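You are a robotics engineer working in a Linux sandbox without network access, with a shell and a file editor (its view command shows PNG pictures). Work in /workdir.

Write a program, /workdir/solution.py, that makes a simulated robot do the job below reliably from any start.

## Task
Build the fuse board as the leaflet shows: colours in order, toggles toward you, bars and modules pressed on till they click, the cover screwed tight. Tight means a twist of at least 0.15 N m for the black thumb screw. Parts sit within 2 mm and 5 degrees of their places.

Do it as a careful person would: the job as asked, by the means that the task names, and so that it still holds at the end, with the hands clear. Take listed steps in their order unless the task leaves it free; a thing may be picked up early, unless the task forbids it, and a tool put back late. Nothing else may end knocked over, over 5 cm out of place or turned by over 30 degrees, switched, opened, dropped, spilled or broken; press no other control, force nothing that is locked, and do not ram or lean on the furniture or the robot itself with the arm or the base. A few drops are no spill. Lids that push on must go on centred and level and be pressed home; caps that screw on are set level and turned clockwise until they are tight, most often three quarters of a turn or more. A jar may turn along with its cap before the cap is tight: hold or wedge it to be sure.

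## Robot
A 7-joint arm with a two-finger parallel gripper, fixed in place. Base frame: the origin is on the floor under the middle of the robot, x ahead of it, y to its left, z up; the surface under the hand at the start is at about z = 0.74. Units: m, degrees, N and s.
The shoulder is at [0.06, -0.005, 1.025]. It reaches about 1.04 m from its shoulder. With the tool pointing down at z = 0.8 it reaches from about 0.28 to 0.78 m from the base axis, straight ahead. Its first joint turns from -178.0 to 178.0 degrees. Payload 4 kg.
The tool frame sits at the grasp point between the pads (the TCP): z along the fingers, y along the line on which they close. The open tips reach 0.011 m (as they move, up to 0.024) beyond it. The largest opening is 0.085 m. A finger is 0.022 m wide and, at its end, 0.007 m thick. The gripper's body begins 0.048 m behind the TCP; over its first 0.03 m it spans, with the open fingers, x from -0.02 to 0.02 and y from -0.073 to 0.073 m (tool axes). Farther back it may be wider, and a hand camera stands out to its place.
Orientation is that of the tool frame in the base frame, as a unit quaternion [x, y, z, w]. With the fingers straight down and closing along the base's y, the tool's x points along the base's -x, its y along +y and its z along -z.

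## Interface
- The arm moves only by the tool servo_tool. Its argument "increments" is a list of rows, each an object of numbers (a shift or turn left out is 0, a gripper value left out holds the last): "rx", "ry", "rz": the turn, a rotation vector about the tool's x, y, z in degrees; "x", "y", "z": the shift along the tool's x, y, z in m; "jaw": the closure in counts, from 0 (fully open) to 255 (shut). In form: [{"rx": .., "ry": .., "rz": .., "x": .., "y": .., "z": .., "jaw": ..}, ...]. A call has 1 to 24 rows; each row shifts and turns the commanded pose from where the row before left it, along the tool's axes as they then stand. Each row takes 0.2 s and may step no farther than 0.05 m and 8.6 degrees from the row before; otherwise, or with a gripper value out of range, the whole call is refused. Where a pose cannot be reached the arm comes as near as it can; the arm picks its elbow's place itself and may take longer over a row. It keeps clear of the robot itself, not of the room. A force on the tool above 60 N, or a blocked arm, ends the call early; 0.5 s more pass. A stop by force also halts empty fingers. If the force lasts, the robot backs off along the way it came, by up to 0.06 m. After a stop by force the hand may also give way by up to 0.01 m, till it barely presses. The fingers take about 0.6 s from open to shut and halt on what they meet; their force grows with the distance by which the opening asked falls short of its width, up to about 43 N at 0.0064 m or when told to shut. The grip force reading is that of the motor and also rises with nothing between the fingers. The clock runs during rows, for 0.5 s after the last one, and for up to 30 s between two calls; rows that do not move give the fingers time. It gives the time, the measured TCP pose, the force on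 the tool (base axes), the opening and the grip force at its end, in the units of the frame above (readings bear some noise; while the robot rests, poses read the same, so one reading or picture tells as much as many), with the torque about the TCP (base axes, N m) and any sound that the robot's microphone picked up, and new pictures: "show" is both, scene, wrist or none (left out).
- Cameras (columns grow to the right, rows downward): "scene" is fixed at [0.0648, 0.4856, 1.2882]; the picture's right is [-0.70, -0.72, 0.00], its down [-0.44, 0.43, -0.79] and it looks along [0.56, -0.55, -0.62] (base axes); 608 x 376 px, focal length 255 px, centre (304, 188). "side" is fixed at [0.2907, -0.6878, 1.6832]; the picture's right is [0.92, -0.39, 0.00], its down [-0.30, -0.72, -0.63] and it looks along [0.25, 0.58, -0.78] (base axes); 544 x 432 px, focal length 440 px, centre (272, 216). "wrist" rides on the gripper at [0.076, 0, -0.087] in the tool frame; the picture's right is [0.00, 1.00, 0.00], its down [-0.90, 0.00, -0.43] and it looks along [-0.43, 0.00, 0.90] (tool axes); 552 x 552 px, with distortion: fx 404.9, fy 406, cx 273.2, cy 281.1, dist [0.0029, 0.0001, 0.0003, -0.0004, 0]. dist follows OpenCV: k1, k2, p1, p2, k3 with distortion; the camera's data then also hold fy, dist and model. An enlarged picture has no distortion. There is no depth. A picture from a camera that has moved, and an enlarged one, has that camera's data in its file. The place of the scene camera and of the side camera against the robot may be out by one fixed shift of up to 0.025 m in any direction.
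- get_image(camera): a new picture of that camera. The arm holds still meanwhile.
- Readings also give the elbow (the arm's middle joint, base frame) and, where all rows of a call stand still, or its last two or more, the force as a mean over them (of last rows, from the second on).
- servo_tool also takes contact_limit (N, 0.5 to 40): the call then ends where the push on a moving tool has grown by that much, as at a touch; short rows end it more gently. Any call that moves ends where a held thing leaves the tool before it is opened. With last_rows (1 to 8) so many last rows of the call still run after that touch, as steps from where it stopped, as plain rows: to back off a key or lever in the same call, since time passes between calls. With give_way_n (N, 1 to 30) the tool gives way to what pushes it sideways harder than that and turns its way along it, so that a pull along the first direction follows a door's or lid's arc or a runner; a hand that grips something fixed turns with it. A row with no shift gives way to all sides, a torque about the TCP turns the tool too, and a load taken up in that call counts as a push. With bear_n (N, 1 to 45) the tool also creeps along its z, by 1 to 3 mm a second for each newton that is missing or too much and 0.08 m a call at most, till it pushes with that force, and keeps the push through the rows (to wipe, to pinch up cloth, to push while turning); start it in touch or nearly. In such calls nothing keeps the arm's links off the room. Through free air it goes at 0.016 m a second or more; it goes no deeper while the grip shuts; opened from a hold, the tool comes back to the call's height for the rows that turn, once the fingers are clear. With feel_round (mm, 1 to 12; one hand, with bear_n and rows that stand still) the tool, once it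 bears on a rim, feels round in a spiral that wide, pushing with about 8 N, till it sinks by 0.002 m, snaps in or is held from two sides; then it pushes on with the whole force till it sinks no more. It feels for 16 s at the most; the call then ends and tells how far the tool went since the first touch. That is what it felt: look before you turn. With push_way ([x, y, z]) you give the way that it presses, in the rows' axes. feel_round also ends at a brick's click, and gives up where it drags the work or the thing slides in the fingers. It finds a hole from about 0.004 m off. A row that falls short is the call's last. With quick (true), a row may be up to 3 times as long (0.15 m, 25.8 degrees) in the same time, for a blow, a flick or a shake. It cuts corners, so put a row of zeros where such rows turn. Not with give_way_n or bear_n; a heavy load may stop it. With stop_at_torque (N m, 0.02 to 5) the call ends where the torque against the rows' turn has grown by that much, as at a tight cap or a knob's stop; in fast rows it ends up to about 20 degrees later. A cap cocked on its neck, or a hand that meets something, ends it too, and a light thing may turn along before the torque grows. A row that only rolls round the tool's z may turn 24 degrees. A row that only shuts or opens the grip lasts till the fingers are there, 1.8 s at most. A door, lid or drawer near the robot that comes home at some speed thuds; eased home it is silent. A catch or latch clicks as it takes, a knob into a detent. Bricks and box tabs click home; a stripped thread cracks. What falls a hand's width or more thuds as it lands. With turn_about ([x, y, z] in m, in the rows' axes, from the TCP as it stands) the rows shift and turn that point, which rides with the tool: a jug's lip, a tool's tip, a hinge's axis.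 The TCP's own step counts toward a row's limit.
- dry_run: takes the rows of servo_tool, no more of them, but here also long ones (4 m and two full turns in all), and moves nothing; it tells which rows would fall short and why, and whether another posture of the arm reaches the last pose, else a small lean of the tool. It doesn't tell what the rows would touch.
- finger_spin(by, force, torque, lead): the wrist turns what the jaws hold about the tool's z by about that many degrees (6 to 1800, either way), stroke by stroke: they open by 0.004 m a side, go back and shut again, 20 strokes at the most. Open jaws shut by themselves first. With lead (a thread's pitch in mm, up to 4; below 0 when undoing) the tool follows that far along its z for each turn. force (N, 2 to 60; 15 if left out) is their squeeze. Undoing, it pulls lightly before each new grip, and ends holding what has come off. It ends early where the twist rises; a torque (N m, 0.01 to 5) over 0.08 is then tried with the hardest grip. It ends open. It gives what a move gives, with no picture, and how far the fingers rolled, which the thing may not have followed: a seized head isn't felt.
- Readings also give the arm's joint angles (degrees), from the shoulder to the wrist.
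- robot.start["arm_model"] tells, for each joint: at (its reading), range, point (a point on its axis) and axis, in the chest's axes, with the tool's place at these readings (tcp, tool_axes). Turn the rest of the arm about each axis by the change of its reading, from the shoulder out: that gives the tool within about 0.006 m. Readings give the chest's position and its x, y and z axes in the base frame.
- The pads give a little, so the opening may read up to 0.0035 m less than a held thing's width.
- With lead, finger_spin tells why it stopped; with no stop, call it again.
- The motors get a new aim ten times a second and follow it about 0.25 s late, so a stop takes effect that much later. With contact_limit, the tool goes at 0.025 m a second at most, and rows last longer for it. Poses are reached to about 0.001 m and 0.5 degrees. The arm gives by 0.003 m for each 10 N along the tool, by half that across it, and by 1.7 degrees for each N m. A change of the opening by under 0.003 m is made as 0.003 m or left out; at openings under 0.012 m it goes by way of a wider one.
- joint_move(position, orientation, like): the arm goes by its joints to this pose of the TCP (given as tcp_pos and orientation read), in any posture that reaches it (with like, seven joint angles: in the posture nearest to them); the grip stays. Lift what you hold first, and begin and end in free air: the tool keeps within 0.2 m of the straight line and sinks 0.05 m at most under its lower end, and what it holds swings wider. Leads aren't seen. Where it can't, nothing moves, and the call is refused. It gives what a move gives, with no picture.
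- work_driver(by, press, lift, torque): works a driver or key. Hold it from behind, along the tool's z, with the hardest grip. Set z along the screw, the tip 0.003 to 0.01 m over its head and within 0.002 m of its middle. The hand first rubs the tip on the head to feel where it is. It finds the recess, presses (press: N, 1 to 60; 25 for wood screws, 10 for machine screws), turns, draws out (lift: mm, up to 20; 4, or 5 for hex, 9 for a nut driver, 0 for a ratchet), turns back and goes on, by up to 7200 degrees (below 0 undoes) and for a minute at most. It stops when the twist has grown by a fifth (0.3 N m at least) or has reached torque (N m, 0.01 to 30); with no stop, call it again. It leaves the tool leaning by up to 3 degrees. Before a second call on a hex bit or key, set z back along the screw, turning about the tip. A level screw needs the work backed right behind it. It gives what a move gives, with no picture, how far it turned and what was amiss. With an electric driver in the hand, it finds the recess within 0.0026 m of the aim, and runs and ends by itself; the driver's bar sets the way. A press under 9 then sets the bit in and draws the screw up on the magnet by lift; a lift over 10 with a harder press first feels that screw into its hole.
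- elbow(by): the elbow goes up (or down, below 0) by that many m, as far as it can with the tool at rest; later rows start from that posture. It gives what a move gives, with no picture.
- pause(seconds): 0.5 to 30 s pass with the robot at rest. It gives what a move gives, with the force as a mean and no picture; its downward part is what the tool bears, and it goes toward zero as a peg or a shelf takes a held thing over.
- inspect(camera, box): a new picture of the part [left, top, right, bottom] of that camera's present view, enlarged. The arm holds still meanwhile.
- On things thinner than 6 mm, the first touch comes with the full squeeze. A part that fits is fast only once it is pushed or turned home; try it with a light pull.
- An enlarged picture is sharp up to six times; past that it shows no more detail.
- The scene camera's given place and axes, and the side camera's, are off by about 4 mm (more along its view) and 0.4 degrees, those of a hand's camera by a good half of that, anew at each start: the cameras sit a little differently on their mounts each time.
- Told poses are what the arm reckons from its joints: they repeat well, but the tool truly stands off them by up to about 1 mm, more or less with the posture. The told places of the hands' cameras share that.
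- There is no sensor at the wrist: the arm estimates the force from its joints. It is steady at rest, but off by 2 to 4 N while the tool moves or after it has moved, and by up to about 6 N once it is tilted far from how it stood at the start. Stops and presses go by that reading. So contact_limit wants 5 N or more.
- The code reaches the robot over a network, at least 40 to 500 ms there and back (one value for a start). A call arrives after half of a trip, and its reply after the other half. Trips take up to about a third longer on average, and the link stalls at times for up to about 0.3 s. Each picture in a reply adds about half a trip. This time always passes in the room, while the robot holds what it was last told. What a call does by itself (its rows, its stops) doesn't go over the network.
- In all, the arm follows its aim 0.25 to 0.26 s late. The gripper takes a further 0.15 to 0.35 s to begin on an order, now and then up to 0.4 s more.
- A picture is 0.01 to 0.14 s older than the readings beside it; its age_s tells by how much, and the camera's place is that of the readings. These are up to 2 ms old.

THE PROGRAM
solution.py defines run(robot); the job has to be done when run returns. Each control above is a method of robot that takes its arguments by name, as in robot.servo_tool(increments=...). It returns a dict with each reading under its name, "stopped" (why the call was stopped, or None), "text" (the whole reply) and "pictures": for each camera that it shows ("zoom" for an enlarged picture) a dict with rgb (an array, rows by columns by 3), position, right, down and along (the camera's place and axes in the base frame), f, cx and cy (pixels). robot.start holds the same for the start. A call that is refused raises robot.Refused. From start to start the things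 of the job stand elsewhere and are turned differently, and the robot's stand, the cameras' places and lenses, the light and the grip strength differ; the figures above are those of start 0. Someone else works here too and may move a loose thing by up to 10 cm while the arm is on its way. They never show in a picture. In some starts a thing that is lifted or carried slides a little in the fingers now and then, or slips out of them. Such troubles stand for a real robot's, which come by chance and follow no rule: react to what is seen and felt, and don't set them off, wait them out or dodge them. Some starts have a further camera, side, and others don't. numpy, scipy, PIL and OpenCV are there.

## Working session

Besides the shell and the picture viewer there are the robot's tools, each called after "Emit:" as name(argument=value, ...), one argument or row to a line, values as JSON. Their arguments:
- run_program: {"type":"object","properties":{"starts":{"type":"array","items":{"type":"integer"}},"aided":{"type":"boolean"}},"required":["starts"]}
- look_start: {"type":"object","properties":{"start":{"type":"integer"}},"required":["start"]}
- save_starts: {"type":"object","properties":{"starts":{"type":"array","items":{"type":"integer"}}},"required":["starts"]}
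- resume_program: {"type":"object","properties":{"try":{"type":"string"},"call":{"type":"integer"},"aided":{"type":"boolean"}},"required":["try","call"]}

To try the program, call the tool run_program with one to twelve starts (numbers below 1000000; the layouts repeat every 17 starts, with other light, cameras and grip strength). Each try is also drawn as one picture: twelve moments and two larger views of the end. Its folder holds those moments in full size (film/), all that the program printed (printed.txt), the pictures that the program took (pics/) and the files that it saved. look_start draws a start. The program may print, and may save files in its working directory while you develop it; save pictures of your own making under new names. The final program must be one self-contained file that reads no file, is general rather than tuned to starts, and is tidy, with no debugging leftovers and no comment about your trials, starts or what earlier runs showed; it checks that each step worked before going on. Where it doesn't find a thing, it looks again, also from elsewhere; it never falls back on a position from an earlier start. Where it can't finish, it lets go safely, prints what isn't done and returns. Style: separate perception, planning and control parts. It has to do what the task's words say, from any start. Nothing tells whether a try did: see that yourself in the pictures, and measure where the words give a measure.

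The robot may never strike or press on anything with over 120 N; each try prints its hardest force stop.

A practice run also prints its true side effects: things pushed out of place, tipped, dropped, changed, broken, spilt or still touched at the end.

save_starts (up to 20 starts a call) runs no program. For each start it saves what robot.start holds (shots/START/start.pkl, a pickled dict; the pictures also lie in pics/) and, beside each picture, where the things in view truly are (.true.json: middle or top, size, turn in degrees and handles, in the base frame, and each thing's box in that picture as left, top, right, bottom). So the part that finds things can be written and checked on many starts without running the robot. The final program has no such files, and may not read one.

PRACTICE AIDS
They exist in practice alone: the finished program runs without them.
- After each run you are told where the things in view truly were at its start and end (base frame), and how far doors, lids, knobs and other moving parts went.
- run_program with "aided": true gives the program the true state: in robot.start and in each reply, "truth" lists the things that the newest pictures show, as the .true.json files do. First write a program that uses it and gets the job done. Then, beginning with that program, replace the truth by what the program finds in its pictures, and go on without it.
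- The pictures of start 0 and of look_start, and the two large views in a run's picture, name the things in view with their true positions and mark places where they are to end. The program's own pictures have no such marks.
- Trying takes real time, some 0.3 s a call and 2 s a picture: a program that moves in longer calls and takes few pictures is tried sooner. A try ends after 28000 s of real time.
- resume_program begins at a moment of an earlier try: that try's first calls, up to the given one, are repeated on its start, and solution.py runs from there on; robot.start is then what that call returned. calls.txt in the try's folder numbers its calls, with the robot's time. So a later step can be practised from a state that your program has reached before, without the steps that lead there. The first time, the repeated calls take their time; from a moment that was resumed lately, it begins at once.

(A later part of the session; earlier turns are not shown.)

View /workdir/runs/023_start73/film.png

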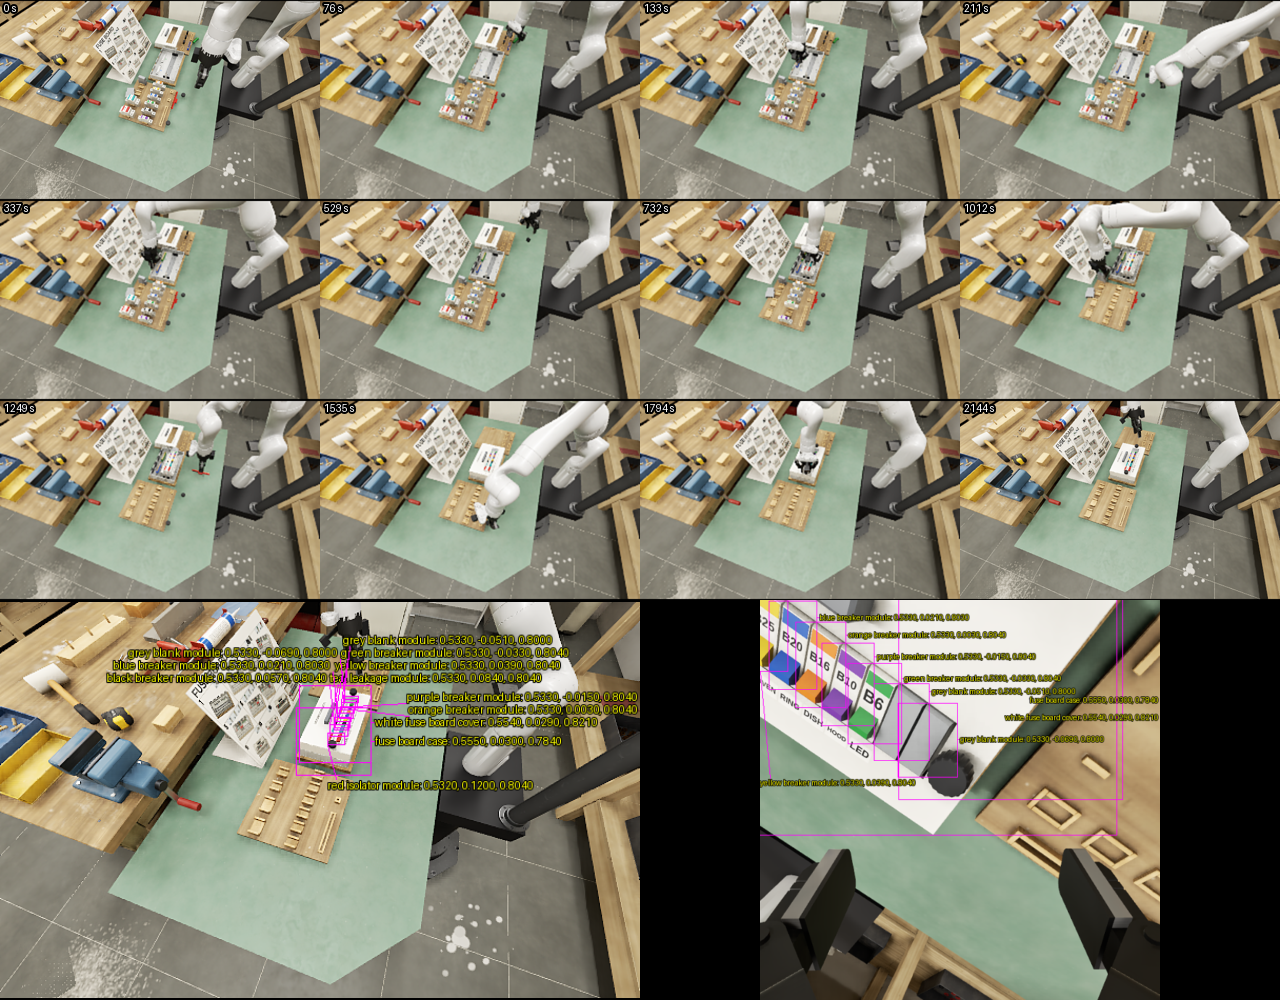

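```bash
cd /workdir; awk '/^== .*tighten/{p=1} p' runs/023_start73/log.txt | grep -E -v 'se[0-9]+  \[' | cut -c1-260 | head -70
```

```text
== 23 tighten the thumb screw call 954 t 1734.4 cpu 124 pics 250
   #959 1750s se11 stop=0.4 [533.4 153.8 865.3] e1.7/0.7  F [-5.1  0.  -0.1] w24.8   
   #964 1762s se11 stop=0.4 [533.6 154.6 865.5] e2.1/0.5  F [-2.7 -0.6 -0.6] w24.4   
   #969 1771s se4 stop=0.4 [532.2 152.4 860.4] e1.9/0.7  F [-4.7 -1.3 -0.1] w24.8   
   #974 1778s se4 stop=0.4 [532.4 152.4 860.7] e1.4/0.8  F [-4.6 -1.3  1.5] w24.8   
   #979 1785s se4 stop=0.4 [532.2 152.4 860.5] e1.6/0.5  F [-2.8  0.  -0.2] w24.8   
   #984 1791s se4 stop=0.4 [532.6 152.5 859.4] e2.1/0.7  F [-3.5 -0.5 -1.4] w24.8   
   #989 1797s se4 stop=0.4 [532.5 152.6 859.8] e1.6/0.7  F [-3.7  0.  -0.1] w24.4   
   #994 1804s se4 stop=0.4 [532.1 152.5 859.9] e1.8/0.5  F [-2.9 -0.7  0.4] w24.8   
   #999 1810s se4 stop=0.4 [532.7 152.6 859.5] e1.8/0.7  F [-2.5 -2.3 -1.3] w24.8   
   #1004 1816s se4 stop=0.4 [532.6 152.7 860.1] e1.3/0.7  F [-3.4 -0.6  1.5] w24.8   
   #1009 1823s se4 stop=0.4 [532.4 152.5 860.1] e1.4/0.5  F [-3.7 -1.  -0.2] w24.8   
   #1013 1834s fi0 by=70.0 forc=20 torq=0.33 lead=0.8 [531.9 152.3 860.3] e1.8/70.2  F [ 0.5 -1.2  0.6] w37.2 q[ -3  42 -34  91  26  56  -4]  {'fingers rolled': 70.0, 'strokes': 2}
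   #1016 1844s fi0 by=70.0 forc=20 torq=0.33 lead=0.8 [532.8 153.  861.8] e0.9/70.0  F [-0.7 -0.2  0. ] w37.2 q[ -4  42 -37  90  29  57  -6]  {'fingers rolled': 70.0, 'strokes': 2}
   #1019 1854s fi0 by=70.0 forc=20 torq=0.33 lead=0.8 [532.7 152.8 860. ] e1.4/70.2  F [ 0.1 -0.9 -1.3] w37.2 q[ -4  42 -38  91  30  57  -6]  {'fingers rolled': 70.0, 'strokes': 2}
   #1022 1864s fi0 by=70.0 forc=20 torq=0.33 lead=0.8 [533.3 152.4 861.8] e0.6/69.9  F [-0.2 -0.3 -0.3] w37.6 q[ -6  43 -40  91  31  58  -7]  {'fingers rolled': 70.0, 'strokes': 2}
   #1025 1873s fi0 by=70.0 forc=20 torq=0.33 lead=0.8 [532.4 153.1 861.5] e1.2/69.6  F [-0.7 -0.8 -0.2] w37.6 q[ -6  43 -41  91  32  58  -8]  {'fingers rolled': 70.0, 'strokes': 2}
   #1028 1883s fi0 by=70.0 forc=20 torq=0.33 lead=0.8 [531.9 152.3 861.1] e1.5/70.4  F [ 0.5 -0.3 -0.3] w37.6 q[ -7  44 -42  91  33  58  -9]  {'fingers rolled': 70.0, 'strokes': 2}
   #1031 1893s fi0 by=70.0 forc=20 torq=0.33 lead=0.8 [532.4 152.8 861.3] e0.9/69.9  F [-0.2 -1.2 -0.2] w37.6 q[ -7  44 -43  91  33  59  -9]  {'fingers rolled': 70.0, 'strokes': 2}
   #1034 1903s fi0 by=70.0 forc=20 torq=0.33 lead=0.8 [532.2 152.4 861.6] e1.2/69.9  F [ 0.8 -1.1 -0.6] w37.6 q[ -7  44 -43  90  33  59  -8]  {'fingers rolled': 70.0, 'strokes': 2}
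   #1037 1913s fi0 by=70.0 forc=20 torq=0.33 lead=0.8 [532.8 153.2 861. ] e0.9/69.9  F [ 1.2 -0.6 -0.9] w37.2 q[ -7  44 -43  90  34  59  -9]  {'fingers rolled': 70.0, 'strokes': 2}
   #1040 1922s fi0 by=70.0 forc=20 torq=0.33 lead=0.8 [531.8 152.3 860.6] e1.7/70.2  F [-0.4 -0.5 -0.2] w37.2 q[ -8  44 -44  91  35  59 -11]  {'fingers rolled': 70.0, 'strokes': 2}
   #1043 1932s fi0 by=70.0 forc=20 torq=0.33 lead=0.8 [532.5 153.2 861.4] e1.1/69.9  F [-0.6 -0.9  0.2] w37.2 q[ -8  44 -44  90  34  59  -9]  {'fingers rolled': 70.0, 'strokes': 2}
 refine thumb screw [1047, 1049] [533.3 152.5 833.4 -90.   -0.    0. ] -> [533.4 152.9 830.2  35.8  -0.3  -0.1] sight1.9 agr0.74 new0.32 sup0.63 mk1.00
!! #1049 Could not tighten the thumb screw yet: it is not down tight.
   #1054 1954s se4 stop=0.4 [532.2 152.6 862.3] e1.3/0.5  F [-2.7 -0.7 -1.4] w24.4   
   #1059 1960s se4 stop=0.4 [531.7 152.6 862.2] e1.8/0.6  F [-1.1 -4.5  1.9] w24.8   
   #1064 1966s se4 stop=0.4 [531.9 152.7 861.8] e1.6/0.4  F [-1.7 -2.5 -0.1] w24.8   
   #1069 1974s se4 stop=0.4 [532.4 152.8 861.7] e1.1/0.2  F [-2.3 -0.5 -0.8] w24.8   
   #1074 1981s se4 stop=0.4 [532.6 153.2 861.7] e1.1/0.3  F [-2.2  0.6 -0.9] w24.8   
   #1079 1988s se4 stop=0.4 [532.6 152.3 862.1] e1.2/51.4  F [-1.6 -1.8  1.2] w24.8  TORQUE 
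   #1083 2004s fi0 by=70.0 forc=20 torq=0.33 lead=0.8 [532.7 153.1 860.9] e0.9/6.7  F [ 0.9 -0.8 -0.8] w37.2 q[ -9  46 -46  90  36  60  52] STOP:the twist at the wrist rose to the torque asked for {'fingers rolled': 1.0, 'strokes': 2}
 refine thumb screw [1087, 1089] [533.3 152.5 829.8 -90.   -0.    0. ] -> [532.  153.1 830.4 -88.4   0.1  -0.2] sight1.9 agr0.84 new0.49 sup0.62 mk1.00
== 24 tighten the thumb screw call 1089 t 2013.0 cpu 125 pics 254
   #1093 2025s se11 stop=0.4 [533.4 -92.8 865.8] e0.8/0.2  F [-0.4 -1.8  0.4] w24.8   
   #1098 2035s se11 stop=0.4 [533.4 -92.6 865.5] e0.9/0.3  F [-0.3 -1.3 -0.4] w24.4   
   #1103 2046s se11 stop=0.4 [533.8 -92.4 864.9] e1.2/0.3  F [-1.4 -0.6  0.5] w24.8   
   #1108 2057s se11 stop=0.4 [533.6 -92.8 864.2] e0.8/0.1  F [-0.5 -0.1 -0.9] w24.8   
   #1113 2069s se11 stop=0.4 [533.3 -92.6 864.3] e0.9/0.2  F [-1.2 -1.4  0.2] w24.8   
   #1118 2080s se11 stop=0.4 [533.2 -92.6 863.2] e0.9/0.2  F [-1.  -1.3  1.2] w24.8   
   #1123 2090s se11 stop=0.4 [533.1 -92.7 863. ] e0.8/0.3  F [-1.1 -1.9  0.1] w24.8   
   #1128 2101s se11 stop=0.4 [533.5 -92.4 862. ] e1.2/0.1  F [-4.   0.9 -0.5] w24.4   
   #1133 2112s se11 stop=0.4 [533.3 -92.6 861.3] e1.0/0.2  F [-2.1 -0.1  0.5] w24.8   
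   #1138 2120s se11 stop=0.4 [533.2 -92.8 861.1] e0.7/138.3  F [-0.1 -2.9  0.3] w24.8  TORQUE 
   #1142 2135s fi0 by=70.0 forc=20 torq=0.33 lead=0.8 [533.  -92.9 861.1] e0.6/3.7  F [-0.5 -1.2 -2. ] w37.2 q[-48  56 -69  93  55  71  73] STOP:the twist at the wrist rose to the torque asked for {'fingers rolled': 2.0, 'strokes': 2}
 refine thumb screw [1146, 1148] [533.3 -93.5 829.8 -90.   -0.    0. ] -> [532.  -93.3 830.  -87.9  -0.3  -0.4] sight1.9 agr0.84 new0.51 sup0.60 mk1.00
!! #1148 The fuse board is built.
END calls 1148 t 2143.5 cpu 126 pics 256 MB 276
```

```bash
cd /workdir; for d in runs/023*; do echo $d; awk '/^== .*tighten/{p=1} p' $d/log.txt | grep -E '^==|refine|TORQUE| fi0|^!!' | sed -E 's/sight.*//; s/\[[^]]*\] e[0-9./]+//; s/q\[[^]]*\]//' | cut -c1-210; done | head -90
```

```text
runs/023_start68
== 23 tighten the thumb screw call 902 t 1618.8 cpu 109 pics 219
   #971 1726s fi0 by=70.0 forc=20 torq=0.33 lead=0.8   F [-0.1 -0.2  1.6] w37.2   {'fingers rolled': 70.0, 'strokes': 2}
   #974 1736s fi0 by=70.0 forc=20 torq=0.33 lead=0.8   F [-0.1 -0.1  1.3] w37.2   {'fingers rolled': 70.0, 'strokes': 2}
   #977 1745s fi0 by=70.0 forc=20 torq=0.33 lead=0.8   F [ 0.5 -0.6  0.6] w37.2   {'fingers rolled': 70.0, 'strokes': 2}
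   #980 1755s fi0 by=70.0 forc=20 torq=0.33 lead=0.8   F [-0.4 -0.9  1.2] w37.2   {'fingers rolled': 70.0, 'strokes': 2}
   #983 1764s fi0 by=70.0 forc=20 torq=0.33 lead=0.8   F [ 0.4 -0.7  0.9] w37.2   {'fingers rolled': 70.0, 'strokes': 2}
   #986 1774s fi0 by=70.0 forc=20 torq=0.33 lead=0.8   F [-0.4 -0.5  1.5] w37.6   {'fingers rolled': 70.0, 'strokes': 2}
   #989 1784s fi0 by=70.0 forc=20 torq=0.33 lead=0.8   F [ 0.  -0.5  0.5] w37.6   {'fingers rolled': 70.0, 'strokes': 2}
   #992 1793s fi0 by=70.0 forc=20 torq=0.33 lead=0.8   F [ 0.  -1.   1.1] w37.6   {'fingers rolled': 70.0, 'strokes': 2}
   #995 1803s fi0 by=70.0 forc=20 torq=0.33 lead=0.8   F [-0.4 -1.   2.2] w37.2   {'fingers rolled': 70.0, 'strokes': 2}
   #998 1812s fi0 by=70.0 forc=20 torq=0.33 lead=0.8   F [-1.   0.2  1.7] w37.6   {'fingers rolled': 70.0, 'strokes': 2}
 refine thumb screw [1002, 1004] [497.7  52.8 833.9 -89.8  -0.    0. ] -> [498.   52.8 830.  -85.2   0.2   0.1] 
!! #1004 Could not tighten the thumb screw yet: it is not down tight.
   #1018 1843s se4 stop=0.4   F [ 0.1 -1.   0.8] w24.7  TORQUE 
   #1022 1859s fi0 by=70.0 forc=20 torq=0.33 lead=0.8   F [-0.1 -1.   0.7] w36.5  STOP:the twist at the wrist rose to the torque asked for {'fingers rolled': 1.0, 'strokes': 2}
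 refine thumb screw [1026, 1028] [497.7  52.8 830.2 -89.8  -0.    0. ] -> [ 497.5   52.7  829.5 -145.3   -0.1    0.3] 
== 24 tighten the thumb screw call 1028 t 1868.2 cpu 110 pics 223
   #1066 1958s fi0 by=70.0 forc=20 torq=0.33 lead=0.8   F [ 0.2 -0.6  1.5] w37.6   {'fingers rolled': 70.0, 'strokes': 2}
   #1069 1968s fi0 by=70.0 forc=20 torq=0.33 lead=0.8   F [ 0.3 -0.9  1.3] w37.6   {'fingers rolled': 70.0, 'strokes': 2}
   #1072 1978s fi0 by=70.0 forc=20 torq=0.33 lead=0.8   F [ 0.9 -0.2  0.8] w37.6   {'fingers rolled': 70.0, 'strokes': 2}
   #1075 1987s fi0 by=70.0 forc=20 torq=0.33 lead=0.8   F [ 0.1 -0.6  1. ] w37.2   {'fingers rolled': 70.0, 'strokes': 2}
   #1078 1997s fi0 by=70.0 forc=20 torq=0.33 lead=0.8   F [ 0.2 -1.3  2.2] w37.2   {'fingers rolled': 70.0, 'strokes': 2}
   #1081 2007s fi0 by=70.0 forc=20 torq=0.33 lead=0.8   F [-0.9 -0.9  1.1] w37.2   {'fingers rolled': 70.0, 'strokes': 2}
   #1084 2017s fi0 by=70.0 forc=20 torq=0.33 lead=0.8   F [ 0.2 -0.6  1.1] w37.2   {'fingers rolled': 70.0, 'strokes': 2}
   #1087 2031s fi0 by=70.0 forc=20 torq=0.33 lead=0.8   F [-0.3 -0.9  1.3] w37.2  STOP:the twist at the wrist rose to the torque asked for {'fingers rolled': 2.0, 'strokes': 2}
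 refine thumb screw [1091, 1093] [ 498.4 -193.2  830.2  -89.8   -0.     0. ] -> [ 498.2 -192.7  829.2  -85.3    0.1   -0.2] 
!! #1093 The fuse board is built.
runs/023_start70
== 23 tighten the thumb screw call 963 t 2004.8 cpu 116 pics 237
   #1027 2123s fi0 by=70.0 forc=20 torq=0.33 lead=0.8   F [ 1.3  0.7 -1.2] w37.6   {'fingers rolled': 70.0, 'strokes': 2}
   #1030 2133s fi0 by=70.0 forc=20 torq=0.33 lead=0.8   F [ 1.3 -0.5 -2.1] w37.6   {'fingers rolled': 70.0, 'strokes': 2}
   #1033 2144s fi0 by=70.0 forc=20 torq=0.33 lead=0.8   F [ 1.8  0.4 -1.2] w37.2   {'fingers rolled': 70.0, 'strokes': 2}
   #1036 2155s fi0 by=70.0 forc=20 torq=0.33 lead=0.8   F [ 2.2  0.7 -0.9] w37.6   {'fingers rolled': 70.0, 'strokes': 2}
   #1039 2165s fi0 by=70.0 forc=20 torq=0.33 lead=0.8   F [ 3.1  0.7 -1.4] w37.6   {'fingers rolled': 70.0, 'strokes': 2}
   #1042 2176s fi0 by=70.0 forc=20 torq=0.33 lead=0.8   F [ 3.2 -0.9 -2.7] w37.6   {'fingers rolled': 70.0, 'strokes': 2}
   #1045 2186s fi0 by=70.0 forc=20 torq=0.33 lead=0.8   F [ 0.6 -0.2 -2.3] w37.6   {'fingers rolled': 70.0, 'strokes': 2}
   #1048 2197s fi0 by=70.0 forc=20 torq=0.33 lead=0.8   F [ 2.  -1.1 -0.1] w37.6   {'fingers rolled': 70.0, 'strokes': 2}
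   #1051 2207s fi0 by=70.0 forc=20 torq=0.33 lead=0.8   F [ 2.5  0.6 -1.9] w37.2   {'fingers rolled': 70.0, 'strokes': 2}
   #1054 2218s fi0 by=70.0 forc=20 torq=0.33 lead=0.8   F [ 0.4  0.9 -2.9] w37.6   {'fingers rolled': 70.0, 'strokes': 2}
   #1057 2228s fi0 by=70.0 forc=20 torq=0.33 lead=0.8   F [ 1.6 -0.2 -0.9] w37.6   {'fingers rolled': 70.0, 'strokes': 2}
 refine thumb screw [1061, 1063] [549.3 113.7 834.  -90.   -0.    0. ] -> [547.9 113.9 830.9 -89.9  -0.   -0.1] 
!! #1063 Could not tighten the thumb screw yet: it is not down tight.
   #1078 2269s se4 stop=0.4   F [ 1.   2.  -0.6] w24.8  TORQUE 
   #1082 2287s fi0 by=70.0 forc=20 torq=0.33 lead=0.8   F [ 1.4  2.3 -2.2] w37.6  STOP:the twist at the wrist rose to the torque asked for {'fingers rolled': 15.0, 'strokes': 2}
 refine thumb screw [1086, 1088] [549.3 113.7 830.3 -90.   -0.    0. ] -> [547.8 113.9 831.1 -88.1  -0.1  -0.3] 
== 24 tighten the thumb screw call 1088 t 2298.7 cpu 117 pics 241
   #1117 2377s fi0 by=70.0 forc=20 torq=0.33 lead=0.8   F [ 2.7 -1.6 -1. ] w37.6   {'fingers rolled': 70.0, 'strokes': 2}
   #1120 2388s fi0 by=70.0 forc=20 torq=0.33 lead=0.8   F [ 2.6  0.3 -0.5] w37.6   {'fingers rolled': 70.0, 'strokes': 2}
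   #1123 2398s fi0 by=70.0 forc=20 torq=0.33 lead=0.8   F [ 0.8  2.2 -1.2] w37.6   {'fingers rolled': 70.0, 'strokes': 2}
   #1126 2408s fi0 by=70.0 forc=20 torq=0.33 lead=0.8   F [ 0.8 -0.1 -3.1] w37.6   {'fingers rolled': 70.0, 'strokes': 2}
   #1129 2419s fi0 by=70.0 forc=20 torq=0.33 lead=0.8   F [ 0.   0.1 -2.1] w37.6   {'fingers rolled': 70.0, 'strokes': 2}
   #1132 2430s fi0 by=70.0 forc=20 torq=0.33 lead=0.8   F [ 1.6 -0.2 -0.3] w37.2   {'fingers rolled': 70.0, 'strokes': 2}
   #1135 2440s fi0 by=70.0 forc=20 torq=0.33 lead=0.8   F [ 2.1  0.3 -0.9] w37.6   {'fingers rolled': 70.0, 'strokes': 2}
   #1138 2450s fi0 by=70.0 forc=20 torq=0.33 lead=0.8   F [ 1.9 -0.3 -1.2] w37.6   {'fingers rolled': 70.0, 'strokes': 2}
 refine thumb screw [1142, 1144] [ 549.5 -132.3  834.   -90.    -0.     0. ] -> [ 549.3 -131.9  831.7  -86.4    0.5   -0.1] 
!! #1144 Could not tighten the thumb screw yet: it is not down tight.
   #1164 2518s se11 stop=0.4   F [ 1.6  0.8 -1.6] w24.8  TORQUE 
   #1168 2533s fi0 by=70.0 forc=20 torq=0.33 lead=0.8   F [ 1.2 -0.1 -2.4] w37.6  STOP:the twist at the wrist rose to the torque asked for {'fingers rolled': 1.0, 'strokes': 2}
 refine thumb screw [1172, 1174] [ 549.5 -132.3  830.3  -90.    -0.     0. ] -> [ 548.1 -132.7  830.4  -85.8   -0.1   -0.3] 
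!! #1174 The fuse board is built.
runs/023_start71
== 23 tighten the thumb screw call 884 t 1766.2 cpu 107 pics 216
   #953 1881s fi0 by=70.0 forc=20 torq=0.33 lead=0.8   F [-1.2 -3.8 -2.9] w37.4   {'fingers rolled': 70.0, 'strokes': 2}
   #956 1891s fi0 by=70.0 forc=20 torq=0.33 lead=0.8   F [-0.6 -2.7 -2.1] w37.4   {'fingers rolled': 70.0, 'strokes': 2}
   #959 1900s fi0 by=70.0 forc=20 torq=0.33 lead=0.8   F [-1.7 -2.  -2.3] w37.4   {'fingers rolled': 70.0, 'strokes': 2}
   #962 1910s fi0 by=70.0 forc=20 torq=0.33 lead=0.8   F [-2.3 -3.  -1.2] w37.4   {'fingers rolled': 70.0, 'strokes': 2}
   #965 1920s fi0 by=70.0 forc=20 torq=0.33 lead=0.8   F [-1.4 -4.7 -0.5] w37.4   {'fingers rolled': 70.0, 'strokes': 2}
   #968 1930s fi0 by=70.0 forc=20 torq=0.33 lead=0.8   F [-2.1 -4.9 -1.2] w37.4   {'fingers rolled': 70.0, 'strokes': 2}
   #971 1941s fi0 by=70.0 forc=20 torq=0.33 lead=0.8   F [-0.4 -2.2 -0.6] w37.4   {'fingers rolled': 70.0, 'strokes': 2}
   #974 1951s fi0 by=70.0 forc=20 torq=0.33 lead=0.8   F [-0.8 -2.3  0.2] w37.4   {'fingers rolled': 70.0, 'strokes': 2}
   #977 1961s fi0 by=70.0 forc=20 torq=0.33 lead=0.8   F [-1.7 -1.3 -1.9] w37.4   {'fingers rolled': 70.0, 'strokes': 2}
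   #980 1972s fi0 by=70.0 forc=20 torq=0.33 lead=0.8   F [-1.3 -2.4 -1.9] w37.4   {'fingers rolled': 70.0, 'strokes': 2}
 refine thumb screw [984, 986] [517.6  13.5 833.5 -90.   -0.   -0. ] -> [517.4  12.8 829.7 -88.6   0.1   0.1] 
!! #986 Could not tighten the thumb screw yet: it is not down tight.
   #1005 2013s se4 stop=0.4   F [-2.1 -3.3 -0.9] w25.0  TORQUE 
   #1009 2029s fi0 by=70.0 forc=20 torq=0.33 lead=0.8   F [-0.9 -3.4 -2.9] w37.4  STOP:the twist at the wrist rose to the torque asked for {'fingers rolled': 2.0, 'strokes': 2}
 refine thumb screw [1013, 1015] [517.6  13.5 829.8 -90.   -0.   -0. ] -> [ 516.9   13.   829.1 -164.4   -0.2    0.4] 
== 24 tighten the thumb screw call 1015 t 2038.6 cpu 109 pics 220
   #1043 2113s fi0 by=70.0 forc=20 torq=0.33 lead=0.8   F [-1.  -3.1 -2.5] w37.4   {'fingers rolled': 70.0, 'strokes': 2}
   #1046 2123s fi0 by=70.0 forc=20 torq=0.33 lead=0.8   F [ 0.9 -3.6 -1.8] w37.4   {'fingers rolled': 70.0, 'strokes': 2}
   #1049 2133s fi0 by=70.0 forc=20 torq=0.33 lead=0.8   F [-0.5 -3.8 -2.4] w37.4   {'fingers rolled': 70.0, 'strokes': 2}
   #1052 2143s fi0 by=70.0 forc=20 torq=0.33 lead=0.8   F [ 0.9 -2.3 -0.7] w37.4   {'fingers rolled': 70.0, 'strokes': 2}
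   #1055 2153s fi0 by=70.0 forc=20 torq=0.33 lead=0.8   F [ 0.  -3.4 -1.2] w37.4   {'fingers rolled': 70.0, 'strokes': 2}
   #1058 2164s fi0 by=70.0 forc=20 torq=0.33 lead=0.8   F [-1.1 -2.7 -4.7] w37.4   {'fingers rolled': 70.0, 'strokes': 2}
   #1061 2173s fi0 by=70.0 forc=20 torq=0.33 lead=0.8   F [-0.8 -4.  -3. ] w37.4   {'fingers rolled': 70.0, 'strokes': 2}
   #1064 2183s fi0 by=70.0 forc=20 torq=0.33 lead=0.8   F [ 0.5 -3.4 -2.3] w37.4   {'fingers rolled': 70.0, 'strokes': 2}
   #1067 2193s fi0 by=70.0 forc=20 torq=0.33 lead=0.8   F [-0.2 -3.3 -1.9] w37.4   {'fingers rolled': 70.0, 'strokes': 2}
   #1070 2204s fi0 by=70.0 forc=20 torq=0.33 lead=0.8   F [-0.9 -2.4 -2.1] w37.4   {'fingers rolled': 70.0, 'strokes': 2}
 refine thumb screw [1074, 1076] [ 517.4 -232.5  833.6  -90.    -0.    -0. ] -> [ 516.3 -233.1  830.   -89.3    0.2   -0.1] 
```

```bash
cd /workdir; s(){ echo "--- $1 $2"; grep -B$3 -A$4 -E "^!! #$2 " runs/023_start$1/log.txt | grep -v -E 'cont=(8.0|12) .*w[0-9.]+ +$' | sed -E 's/q\[[^]]*\]//' | cut -c1-175; }; s 68 350 6 3; s 68 655 8 3; s 82 702 8 3; s 83 749 8 3; s 81 783 8 3; s 68 806 8 3
```

```text
--- 68 350
   #348 615s se1  [653.  307.8 816.3] e0.4/0.4  F [ 0.3 -2.1  1.9] w44.8   
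   #349 616s se6 cont=20 [653.  307.9 846.3] e0.4/0.3  F [-0.3 -2.4 -0.4] w44.8   
 hold 350 [-0.1  0.3 13.5  0.6  0.1 -0. ] sup0.68 agr0.71
!! #350 Could not fit the black breaker yet: it slid in the fingers.
   #351 622s se24  [497.5 -48.7 934.5] e1.1/0.3  F [ 0.  -2.  -0.4] w44.8   
   #352 623s se3  [497.7 -48.7 927.1] e1.0/0.4  F [-0.3 -2.   1.8] w44.8   
 hold 353 [ 0.   0.   0.   0.  -0.1 -0. ] sup0.61 agr0.72
--- 68 655
   #648 1145s se21  [394.3 160.7 803.3] e0.9/0.1  F [-0.1  0.2  3. ] w45.2   
 last_look 649 [-0.3  0.6  0.1] sight0.61 agr0.64 sup0.55
   #653 1150s se1  [393.7 162.8 768.3] e1.0/0.4  F [ 0.3 -1.  -0.2] w30.0   
   #654 1152s se6 cont=20 [394.4 163.6 798.8] e1.3/0.4  F [ 0.6 -1.9  0. ] w30.0   
 hold 655 [-1.7 -0.   5.5 -0.3 -4.1  0.3] sup0.69 agr0.51
!! #655 Could not fit the comb yet: it slid in the fingers.
 put_down [ 363.6 -435.7  744.8  -40.    -0.    90. ] lean4
   #656 1159s se24  [ 477.  -250.2  891. ] e2.3/0.6  F [ 0.3 -0.8 -0.6] w30.0   
   #657 1163s se15  [ 351.6 -452.9  806.2] e3.1/0.5  F [-0.3 -1.3  0.1] w30.0   
--- 82 702
   #697 1408s se1  [463.4 198.8 790.6] e1.0/0.3  F [ 1.9  0.4 -0.7] w30.0   
   #698 1411s se7 cont=20 [463.7 199.6 821.1] e0.8/0.4  F [-0.3  1.3 -0.5] w30.0   
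 hold 699 [ 0.6  0.2 -0.4 -0.2 -0.5 -0.2] sup0.58 agr0.70
   #700 1417s se24  [ 456.1 -169.5  870.1] e2.0/0.4  F [ 1.2 -1.3 -2.1] w30.0   
   #701 1418s se2  [ 455.4 -169.5  858.4] e1.3/0.3  F [ 0.5  0.4 -0.2] w30.0   
 hold 702 [ 2.8  0.2 -0.2  0.  -6.5 -0.1] sup0.52 agr0.72
!! #702 Could not fit the comb yet: it slid in the fingers.
   #703 1420s se4  [ 453.5 -169.8  857.6] e2.1/0.4  F [ 0.7 -0.3 -0.1] w30.0   
   #704 1421s se1  [ 451.  -168.6  858.3] e1.2/0.4  F [-0.6 -0.4 -0.6] w30.0   
 hold 705 [-0.2  0.2 -0.4 -0.   1.4  0.1] sup0.63 agr0.73
--- 83 749
   #744 1341s se1  [462.7 348.8 791.2] e0.9/0.2  F [ 2.2 -1.2 -0.2] w30.0   
   #745 1343s se7 cont=20 [462.9 349.1 821.6] e0.6/0.2  F [-0.9 -0.1 -2.4] w30.0   
 hold 746 [ 0.4 -0.  -0.2  0.  -0.1  0.1] sup0.56 agr0.72
   #747 1349s se24  [459.7 -38.3 890.6] e1.8/0.6  F [1.2 1.  0.1] w30.0   
   #748 1350s se4  [459.9 -38.  857.5] e1.6/0.6  F [1.4 1.  0.1] w30.0   
 hold 749 [ 2.5  0.   0.1  0.  -6.2 -0. ] sup0.61 agr0.72
!! #749 Could not fit the comb yet: it slid in the fingers.
   #750 1352s se4  [457.1 -38.  857.8] e1.2/0.4  F [ 2.9  0.  -1.5] w30.0   
 hold 751 [-1.4  0.1 -0.9  0.   4.  -0. ] sup0.71 agr0.71
 adjust [-0.1  0.1  0.1  0.2] gain0.76 err0.5
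--- 81 783
   #776 1459s se10  [508.9 350.4 826. ] e1.3/0.2  F [ 3.   0.3 -1.2] w46.0   
 last_look 777 [-0.2 -0.8 -0.1] sight1.00 agr0.74 sup0.59
   #781 1465s se1  [510.2 349.1 792.2] e0.9/0.2  F [ 4.5  1.1 -0.8] w30.0   
   #782 1467s se7 cont=20 [510.2 349.2 821.8] e1.3/0.2  F [ 2.7  1.  -2.1] w30.0   
 hold 783 [ 4.1 -0.1  1.3 -0.  -9.6 -0.3] sup0.66 agr0.74
!! #783 Could not fit the comb yet: it slid in the fingers.
   #784 1473s se24  [434.6 -38.1 893.3] e1.1/0.1  F [ 3.4  1.3 -2.9] w30.0   
   #785 1474s se4  [433.7 -37.7 859.9] e0.9/0.2  F [ 2.4  0.1 -2. ] w30.0   
 hold 786 [-1.3 -0.2 -0.9 -0.2  3.5 -0. ] sup0.57 agr0.73
--- 68 806
   #801 1437s se1  [ 762.2 -357.4  811.6] e0.9/0.5  F [-0.1 -2.   1.6] w14.1   
   #802 1439s se7 cont=20 [ 762.  -357.2  841.6] e0.7/0.3  F [-0.1 -2.1 -1.8] w14.1   
 hold 803 [-0.6  0.2 -0.4  0.   0.1  0.1] sup0.74 agr0.51
   #804 1444s se24  [545.2 -41.4 915.7] e1.6/0.3  F [ 0.1 -1.3 -0.5] w14.1   
   #805 1445s se2  [545.2 -41.6 914.9] e1.3/0.3  F [-0.1 -0.1 -1. ] w14.1   
 hold 806 [ 2.  -0.1  5.5 -0.3  3.   0. ] sup0.78 agr0.54
!! #806 Could not fit the cover yet: it slid in the fingers.
   #807 1447s se4  [545.8 -38.2 919.7] e1.4/0.2  F [ 0.6 -0.9 -1.9] w14.1   
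 hold 808 [ 0.   0.  -0.  -0.1 -0.  -0. ] sup0.75 agr0.53
 adjust [ 0.2 -0.  -0.1  0.2] gain0.36 err1.2
```

```bash
cd /workdir; python dev/ins.py 023 'comb|bar|cover|thumb' | cut -c1-200; grep -c 'bear=3[68]' runs/023*/log.txt
```

```text
/023_start68
   blue bar #91/29 L(0.1,-0.3).60 T(-0.1,-0.1,1.8) felt(0.4,0.6)
   comb #749/31 L(-0.5,-1.5).54 T(0,0.1,1.1)
   comb #774/0 L(0.3,0.6).56 T(-0,0.2,1.7) felt(0.2,0.3)
   cover #808/48 H(0.2,-0).67 L(-0.3,-0.3).64 T(0.6,-0.1,1)
   thumb sc #839/0 L(-0.5,0.5).62 T(1.2,0.5,6.4)
   thumb sc #892/60 L(0.1,-0.2).34 T(0.5,-0.8,14.6) T(1.2,0.4,6.2)
/023_start70
   blue bar #75/1 L(0.3,0.8).71 T(-0.8,0.1,0.9) felt(-1.3,-0.2)
   comb #781/45 L(-0.6,0.9).51 T(-0.2,0.9,0.9)
   comb #807/2 L(-0,-0.6).55 T(0.2,0.4,8.1) T(0.3,0.4,8.1) T(0.4,-0.1,7.5)
   comb #818/4 L(-0,-0.4).56 T(-0.7,0.2,1.5) felt(-0.5,0.3)
   cover #850/15 H(0.2,0.8).62 L(0.1,0.8).56 T(0.5,0.5,0.4)
   thumb sc #882/1 L(0,-0.4).47 T(-0.6,-0.4,4.7)
   thumb sc #954/16 L(-0.2,0.7).43 T(-0.2,-0.6,5.4)
/023_start71
   blue bar #75/0 L(-0.5,0.1).67 T(0.5,0.7,1.5) felt(0.6,0.9)
   comb #782/15 L(-1,-0.4).47 T(-0,1.4,2) felt(-0.1,1.9)
   cover #814/30 H(0.6,-0.7).59 L(0.5,-0.7).52 T(0.1,0.2,1.4)
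   thumb sc #846/0 L(0,-0.1).58 T(0.5,0.9,5.3)
   thumb sc #875/0 L(0.5,-0.1).45 T(0.3,0.3,4.9)
/023_start72
   blue bar #77/0 L(0.1,0.5).65 T(-0.2,0.5,1.6) felt(0.4,-0.8)
   comb #815/28 L(-0.1,-0.6).42 T(-0.4,-0.1,1.6)
   comb #839/0 L(0,0.3).51 T(-0.3,1.2,1.6) felt(0.2,-0.6)
   cover #868/15 H(0.3,-0.2).61 L(0.3,0.3).53 T(0.7,0.3,0.9)
   thumb sc #898/1 L(-0.3,-0.9).65 T(-1,-0.3,4.9)
   thumb sc #925/1 L(0.4,0.2).56 T(-0.8,-0.4,5.2)
/023_start73
   blue bar #59/0 L(-0.7,1.4).61 T(0.1,0.6,1.5) felt(0.2,-0.8)
   comb #795/1 L(0.3,0.9).49 T(-0.2,0.3,1) felt(0.4,-0.1)
   cover #825/0 H(0.3,0.4).57 L(0,0.4).52 T(0.4,0.1,3.8) T(0.7,0.2,0.3)
   thumb sc #858/2 L(-0.2,0.1).42 T(-0.4,0.3,13.7) T(-0.4,0.4,13.6)
   thumb sc #868/2 L(-0.2,0.1).42 T(-0.5,0.4,13.6) T(-0.6,0.5,13.6) F(-0.9,-1.3,5.3) T(-0.9,-1.3,5.3)
   thumb sc #939/1 L(0.3,0.2).37 T(-0.3,0.1,5.5)
/023_start77
   blue bar #125/29 L(-1,-0.2).65 T(0.1,0.8,2.3) T(0.8,-10.3,31.9) B*(0.6,-9.8,30.7)
   comb #766/3 L(0,-0.3).53 T(0.3,0.6,0.9) felt(-0.6,-0.7)
   cover #797/15 H(0.2,-1.2).64 L(-0,-0.8).58 T(-0.6,0.2,1.2)
   thumb sc #827/1 L(0.4,-0.4).67 T(-0.3,0.8,4.7)
   thumb sc #859/0 L(0,0.4).41 T(-0.4,1.5,4)
/023_start81
   blue bar #81/0 L(-0,-0.8).64 T(-0.1,0.5,1.4) felt(0.4,0.7)
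   comb #761/46 L(0.7,0.5).46 T(0.4,-0.2,1.5)
   comb #786/6 L(0,-0.2).54 T(-0.2,0.1,7.2) T(0.1,0.1,-0) felt(-0.8,-0.1)
   cover #817/15 H(-0.4,-0.5).63 L(-0.5,-0.1).57 T(-0.3,0.5,0.3)
   thumb sc #848/1 L(-0.4,-0).60 T(1.5,-0.1,6.4)
   thumb sc #881/30 L(-0.4,-0).60 T(0.6,-0.3,5.1)
/023_start82
   blue bar #49/29 L(-0.6,-1.1).55 T(0.1,0.8,2.8) felt(0.1,1.3)
   comb #678/29 L(1,1.1).35 T(0,-0.2,0.7)
   comb #705/6 L(0.4,-0.1).57 T(0.5,0.9,1.6) felt(-0.4,-0.4)
   cover #734/15 H(0.5,-0.9).67 L(0,-0.8).56 T(-0.3,0.4,1.2)
   thumb sc #767/1 L(0.5,-0.4).61 T(-0.1,0.4,5.6)
   thumb sc #795/2 L(0.6,0.1).54 T(0.2,0.1,5.9)
/023_start83
   blue bar #72/32 L(-0.4,0.4).61 T(0.2,0.8,2.8) felt(-0.4,-0.6)
   comb #725/45 L(0.2,-1.2).49 T(-0.1,0.2,1.5)
   comb #751/2 L(-0.1,0.1).56 T(-0.2,0.4,2.4) felt(0.4,0.8)
   cover #781/0 H(-0,-0.8).67 L(-0.1,-0.7).60 T(-0,0.2,1.2)
   thumb sc #811/1 L(-0.5,-0.1).62 T(0.4,0.7,5.3)
   thumb sc #838/0 L(0.3,0.2).49 T(0.3,0.7,4.8)
/023_start84
   blue bar #78/0 L(-0.3,-1.2).69 T(0.3,0.3,1.9) felt(0.9,0.3)
   comb #657/30 L(0.3,-1).44 T(0.5,0.5,6.8) T(0.4,0.1,1.2)
   comb #688/2 L(0.2,-0.2).58 T(0.6,-0,1) felt(1.4,-0)
   cover #720/29 H(-0.4,-0.2).68 L(-0.3,0.1).58 T(0.1,-0.3,0.5)
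   thumb sc #751/1 L(0.3,0.7).62 T(1.7,-0.3,6.3)
   thumb sc #779/2 L(-0.5,0.2).57 T(1.8,-0.6,6.8)
runs/023_start68/log.txt:0
runs/023_start70/log.txt:1
runs/023_start71/log.txt:0
runs/023_start72/log.txt:0
runs/023_start73/log.txt:1
runs/023_start77/log.txt:1
runs/023_start81/log.txt:1
runs/023_start82/log.txt:0
runs/023_start83/log.txt:0
runs/023_start84/log.txt:0
```

```bash
cd /workdir; for d in runs/023*; do echo $d $(grep -c line_up $d/log.txt) fails: $(grep -E 'se3 bear=2 ' $d/log.txt | wc -l) b40: $(grep -c 'bear=40' $d/log.txt) feel: $(grep -c 'feel' $d/log.txt) stretch $(grep -c '^ stretch' $d/log.txt) stops $(grep -c 'STOP:st' $d/log.txt) picks $(grep -c '^ pick' $d/log.txt); done; python dev/ins.py 023 'breaker|isolator|leak|blank|black|yellow|blue b|orange|purple|green b|red|teal|cable' | grep -E '(T\(.*){3,}|B\(|^/' | cut -c1-220
```

```text
runs/023_start68 32 fails: 0 b40: 0 feel: 0 stretch 0 stops 0 picks 30
runs/023_start70 34 fails: 3 b40: 0 feel: 0 stretch 0 stops 1 picks 31
runs/023_start71 31 fails: 0 b40: 0 feel: 0 stretch 2 stops 0 picks 27
runs/023_start72 32 fails: 0 b40: 0 feel: 0 stretch 0 stops 3 picks 33
runs/023_start73 32 fails: 2 b40: 0 feel: 1 stretch 0 stops 6 picks 29
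runs/023_start77 31 fails: 1 b40: 0 feel: 0 stretch 0 stops 0 picks 28
runs/023_start81 32 fails: 1 b40: 0 feel: 0 stretch 1 stops 2 picks 30
runs/023_start82 32 fails: 0 b40: 0 feel: 0 stretch 0 stops 0 picks 27
runs/023_start83 32 fails: 0 b40: 0 feel: 0 stretch 0 stops 0 picks 28
runs/023_start84 32 fails: 0 b40: 0 feel: 0 stretch 0 stops 0 picks 26
/023_start68
/023_start70
/023_start71
/023_start72
/023_start73
/023_start77
/023_start81
/023_start82
/023_start83
/023_start84
```

```bash
cd /workdir; s(){ echo "--- $1 $2"; grep -B$3 -A$4 -E "^!! #$2 " runs/023_start$1/log.txt | grep -v -E 'cont=(8.0|12) .*w[0-9.]+ +$' | grep -v -E '^   #.*se[0-9]+  .*\]  $' | sed -E 's/q\[[^]]*\]//' | cut -c1-175; }; grep -H -E '^  S (thumb|blank)' runs/023_start{68,70,71,73,82}/log.txt | cut -c6-; s 68 861 3 12; s 70 903 3 12;  s 73 892 3 12; s 73 912 3 12; s 71 606 3 12; s 71 700 3 12; s 82 556 3 12; s 77 81 3 12; s 81 744 12 12
```

```text
023_start68/log.txt:  S blank [768.5 149.3 751.1 -89.9  -0.2   0. ] 2.0
023_start68/log.txt:  S blank [814.2 223.3 758.6 -69.2  89.2  11.9] 2.0
023_start68/log.txt:  S thumb screw [ 569.7  110.3  762.5 -167.1   -0.9   -3.5] 2.0
023_start68/log.txt:  S thumb screw [547.8 274.4 762.8  86.2   1.6  -3. ] 2.0
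023_start70/log.txt:  S blank [717.3 255.5 749.  -89.9  -0.2  -0.2] 2.0
023_start70/log.txt:  S blank [732.2 145.8 757.2  -2.1  89.2  -9.6] 2.0
023_start70/log.txt:  S thumb screw [499.5 444.  753.9  96.5  -3.   -1.1] 2.0
023_start70/log.txt:  S thumb screw [439.4 137.6 754.1  95.5  -5.1   1. ] 2.0
023_start71/log.txt:  S blank [738.2 150.3 758.  -55.2  88.8 -14.3] 2.0
023_start71/log.txt:  S blank [746.   14.3 749.9 -93.4 -77.4 -19.1] 2.0
023_start71/log.txt:  S thumb screw [ 472.   288.8  752.8 -147.7   -2.     1.8] 2.0
023_start71/log.txt:  S thumb screw [411.2  77.7 753.1  42.2   1.7   0.8] 2.0
023_start73/log.txt:  S blank [ 704.9  354.5  758.9 -133.7  -89.2 -118.7] 2.0
023_start73/log.txt:  S blank [671.1 221.7 748.6 -97.7   0.3  -0.1] 2.0
023_start73/log.txt:  S thumb screw [ 432.2  432.3  754.4 -164.     1.7    2.9] 2.0
023_start73/log.txt:  S thumb screw [389.3 224.  754.2 160.4 -14.2  39.6] 2.0
023_start82/log.txt:  S blank [ 740.   117.6  754.  -177.4   78.7  -79.2] 2.0
023_start82/log.txt:  S blank [677.4 290.8 745.8 102.1  -0.2  11. ] 2.0
023_start82/log.txt:  S thumb screw [386.  -25.5 751.9  35.7   2.9   1.5] 2.0
023_start82/log.txt:  S thumb screw [482.6 295.9 752.8 161.7  -2.6   3.3] 2.0
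--- 68 861
 refine thumb screw [850, 853, 855, 859, 861] [ 568.4  109.3  761.7 -172.5    0.    -0.1] -> None
!! #861 Could not fit the thumb screw yet: it is not where it was.
 review [864, 866, 868] [('thumb screw', array([624.1,  75. , 751.7,  67.6, -28.1,  89.1]))]
 refine thumb screw [870, 872, 875] [624.1  75.  751.7  67.6 -28.1  89.1] -> [623.6  75.5 752.3  67.6 -39.9  89.3] sight3.0 agr0.84 new0.55 sup0.54 mk1.00
--- 70 903
 refine thumb screw [894, 896, 898, 901, 903] [499.5 444.  753.9  96.5  -3.   -1.1] -> None
!! #903 Could not fit the thumb screw yet: it is not where it was.
 review [906, 909, 911] [('thumb screw', array([566.6, 504.1, 752.1, 129.4, -36.3,  91. ]))]
 refine thumb screw [913, 915, 917] [566.6 504.1 752.1 129.4 -36.3  91. ] -> [566.3 503.9 752.8 130.  -18.2  88.9] sight3.0 agr0.82 new0.46 sup0.55 mk1.00
 pick thumb screw [  0.   21.5   8.3  90.  -90.    0. ] w25 c1.5 lean18
--- 73 892
 refine thumb screw [882, 884, 886, 888, 892] [389.3 224.  754.2 160.4 -14.2  39.6] -> None
!! #892 Could not fit the thumb screw yet: it is not where it was.
 review [895, 897, 900] [('thumb screw', array([387.2, 223.8, 755. , -45.4,  -6.5, -47.7]))]
 refine thumb screw [902, 904, 907] [387.2 223.8 755.  -45.4  -6.5 -47.7] -> None
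--- 73 912
 refine thumb screw [902, 904, 907, 909, 912] [387.2 223.8 755.  -45.4  -6.5 -47.7] -> None
!! #912 Could not fit the thumb screw yet: it is not where it was.
 review [915, 918, 921] [('thumb screw', array([394.1, 228.9, 751.4,  78.6,  -0.4,  -3. ]))]
 refine thumb screw [923, 926, 928] [394.1 228.9 751.4  78.6  -0.4  -3. ] -> [392.5 228.9 752.1  87.9  -0.4  -0.2] sight3.0 agr0.87 new0.53 sup0.66 mk1.00
--- 71 606
 refine blank [599, 601, 604, 606] [ 318.5 -439.3  739.9 -160.3    0.5   -0.2] -> None
!! #606 Could not fit the blank yet: it is not where it was.
 review [609, 612, 614] [('blank', array([ 319.4, -439.3,  738.3, -160.5,   -0.1,   -0.4]))]
 refine blank [616, 618] [ 319.4 -439.3  738.3 -160.5   -0.1   -0.4] -> [ 318.3 -440.1  740.3 -160.3   -1.2   -0.1] sight2.0 agr0.80 new0.70 sup0.49 mk1.00
--- 71 700
 refine blank [693, 695, 698, 700] [ 318.3 -439.4  740.1 -159.9    0.5   -0.1] -> None
!! #700 Could not fit the blank yet: it is not where it was.
 review [703, 706, 708] [('blank', array([ 319.6, -439. ,  738.3, -160.2,   -0.1,   -0.4]))]
 refine blank [710, 712] [ 319.6 -439.   738.3 -160.2   -0.1   -0.4] -> [ 318.4 -440.1  739.9 -159.9   -1.1   -0.1] sight2.0 agr0.79 new0.69 sup0.53 mk1.00
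--- 82 556
 refine blank [549, 551, 554, 556] [ 738.7  117.5  752.1 -179.6   78.2  -81.5] -> None
!! #556 Could not fit the blank yet: it is not where it was.
 review [559, 561, 563] [('blank', array([798.7, 160.8, 748.2,  94.5, -89.2,  -1.3]))]
 refine blank [565, 568] [798.7 160.8 748.2  94.5 -89.2  -1.3] -> [799.1 159.6 746.9  97.  -89.   -3.7] sight2.0 agr0.77 new0.72 sup0.66 mk1.00
 pick blank [ 19.2   2.5  38.  -75.    0.   90. ] w64 c0.9 lean15
--- 77 81
 refine blue bar [74, 76, 78, 81] [ 567.5 -155.8  750.8 -109.4   -6.    92.7] -> None
!! #81 Could not fit the blue bar yet: it is not where it was.
 review [84, 86, 88] [('blue bar', array([589.8, -66. , 745.2,  68.5,   0. , -92.3]))]
 refine blue bar [90, 92] [589.8 -66.  745.2  68.5   0.  -92.3] -> [589.1 -66.2 746.   68.5   0.1 -90.2] sight2.0 agr0.80 new0.76 sup0.74 mk0.97
 pick blue bar [  0.  -22.1  11.6   0.    0.  -90. ] w23 c1.1 lean0
 last_look 94 [ 1.8  0.1 -0. ] sight1.00 agr0.74 sup0.57
--- 81 744
 refine comb [736, 738] [398.3 345.6 741.7 -78.4  -0.3 -91.7] -> [398.8 341.5 744.9 -78.3  -0.  -92.1] sight2.0 agr0.80 new0.79 sup0.73 mk1.00
 pick comb [  0.  -21.8  24.2 -90.   45.  180. ] w30 c2.0 lean47
   #741 1392s se1  [444.8 351.1 791.7] e4.2/2.8  F [ 1.9 -2.4  0.5] w46.0   {'out of reach, approached as far as the arm can': 'row 1 (row 1: joint 6 at its end (1 is at the s
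 stretch
   #744 1400s jo0  [ 370.9  282.2 1059.9] e0.4/0.5  F [ 3.2  1.2 -1.7] w46.0   
!! #744 Could not fit the comb yet: there is no clear way.
 refine comb [746, 748] [398.8 341.5 744.9 -78.3  -0.  -92.1] -> [399.3 341.8 744.5 101.7  -0.1  91.7] sight2.0 agr0.81 new0.80 sup0.61 mk1.00
 pick comb [  0.   22.2  24.2  90.   45.  180. ] w30 c2.0 lean47
   #751 1419s se1  [446.5 350.4 790.5] e2.6/2.1  F [ 1.2 -1.4  0.5] w46.0   {'out of reach, approached as far as the arm can': 'row 1 (row 1: joint 6 at its end (1 is at the s
 last_look 752 [-0.6  0.7  0.1] sight1.00 agr0.75 sup0.74
```

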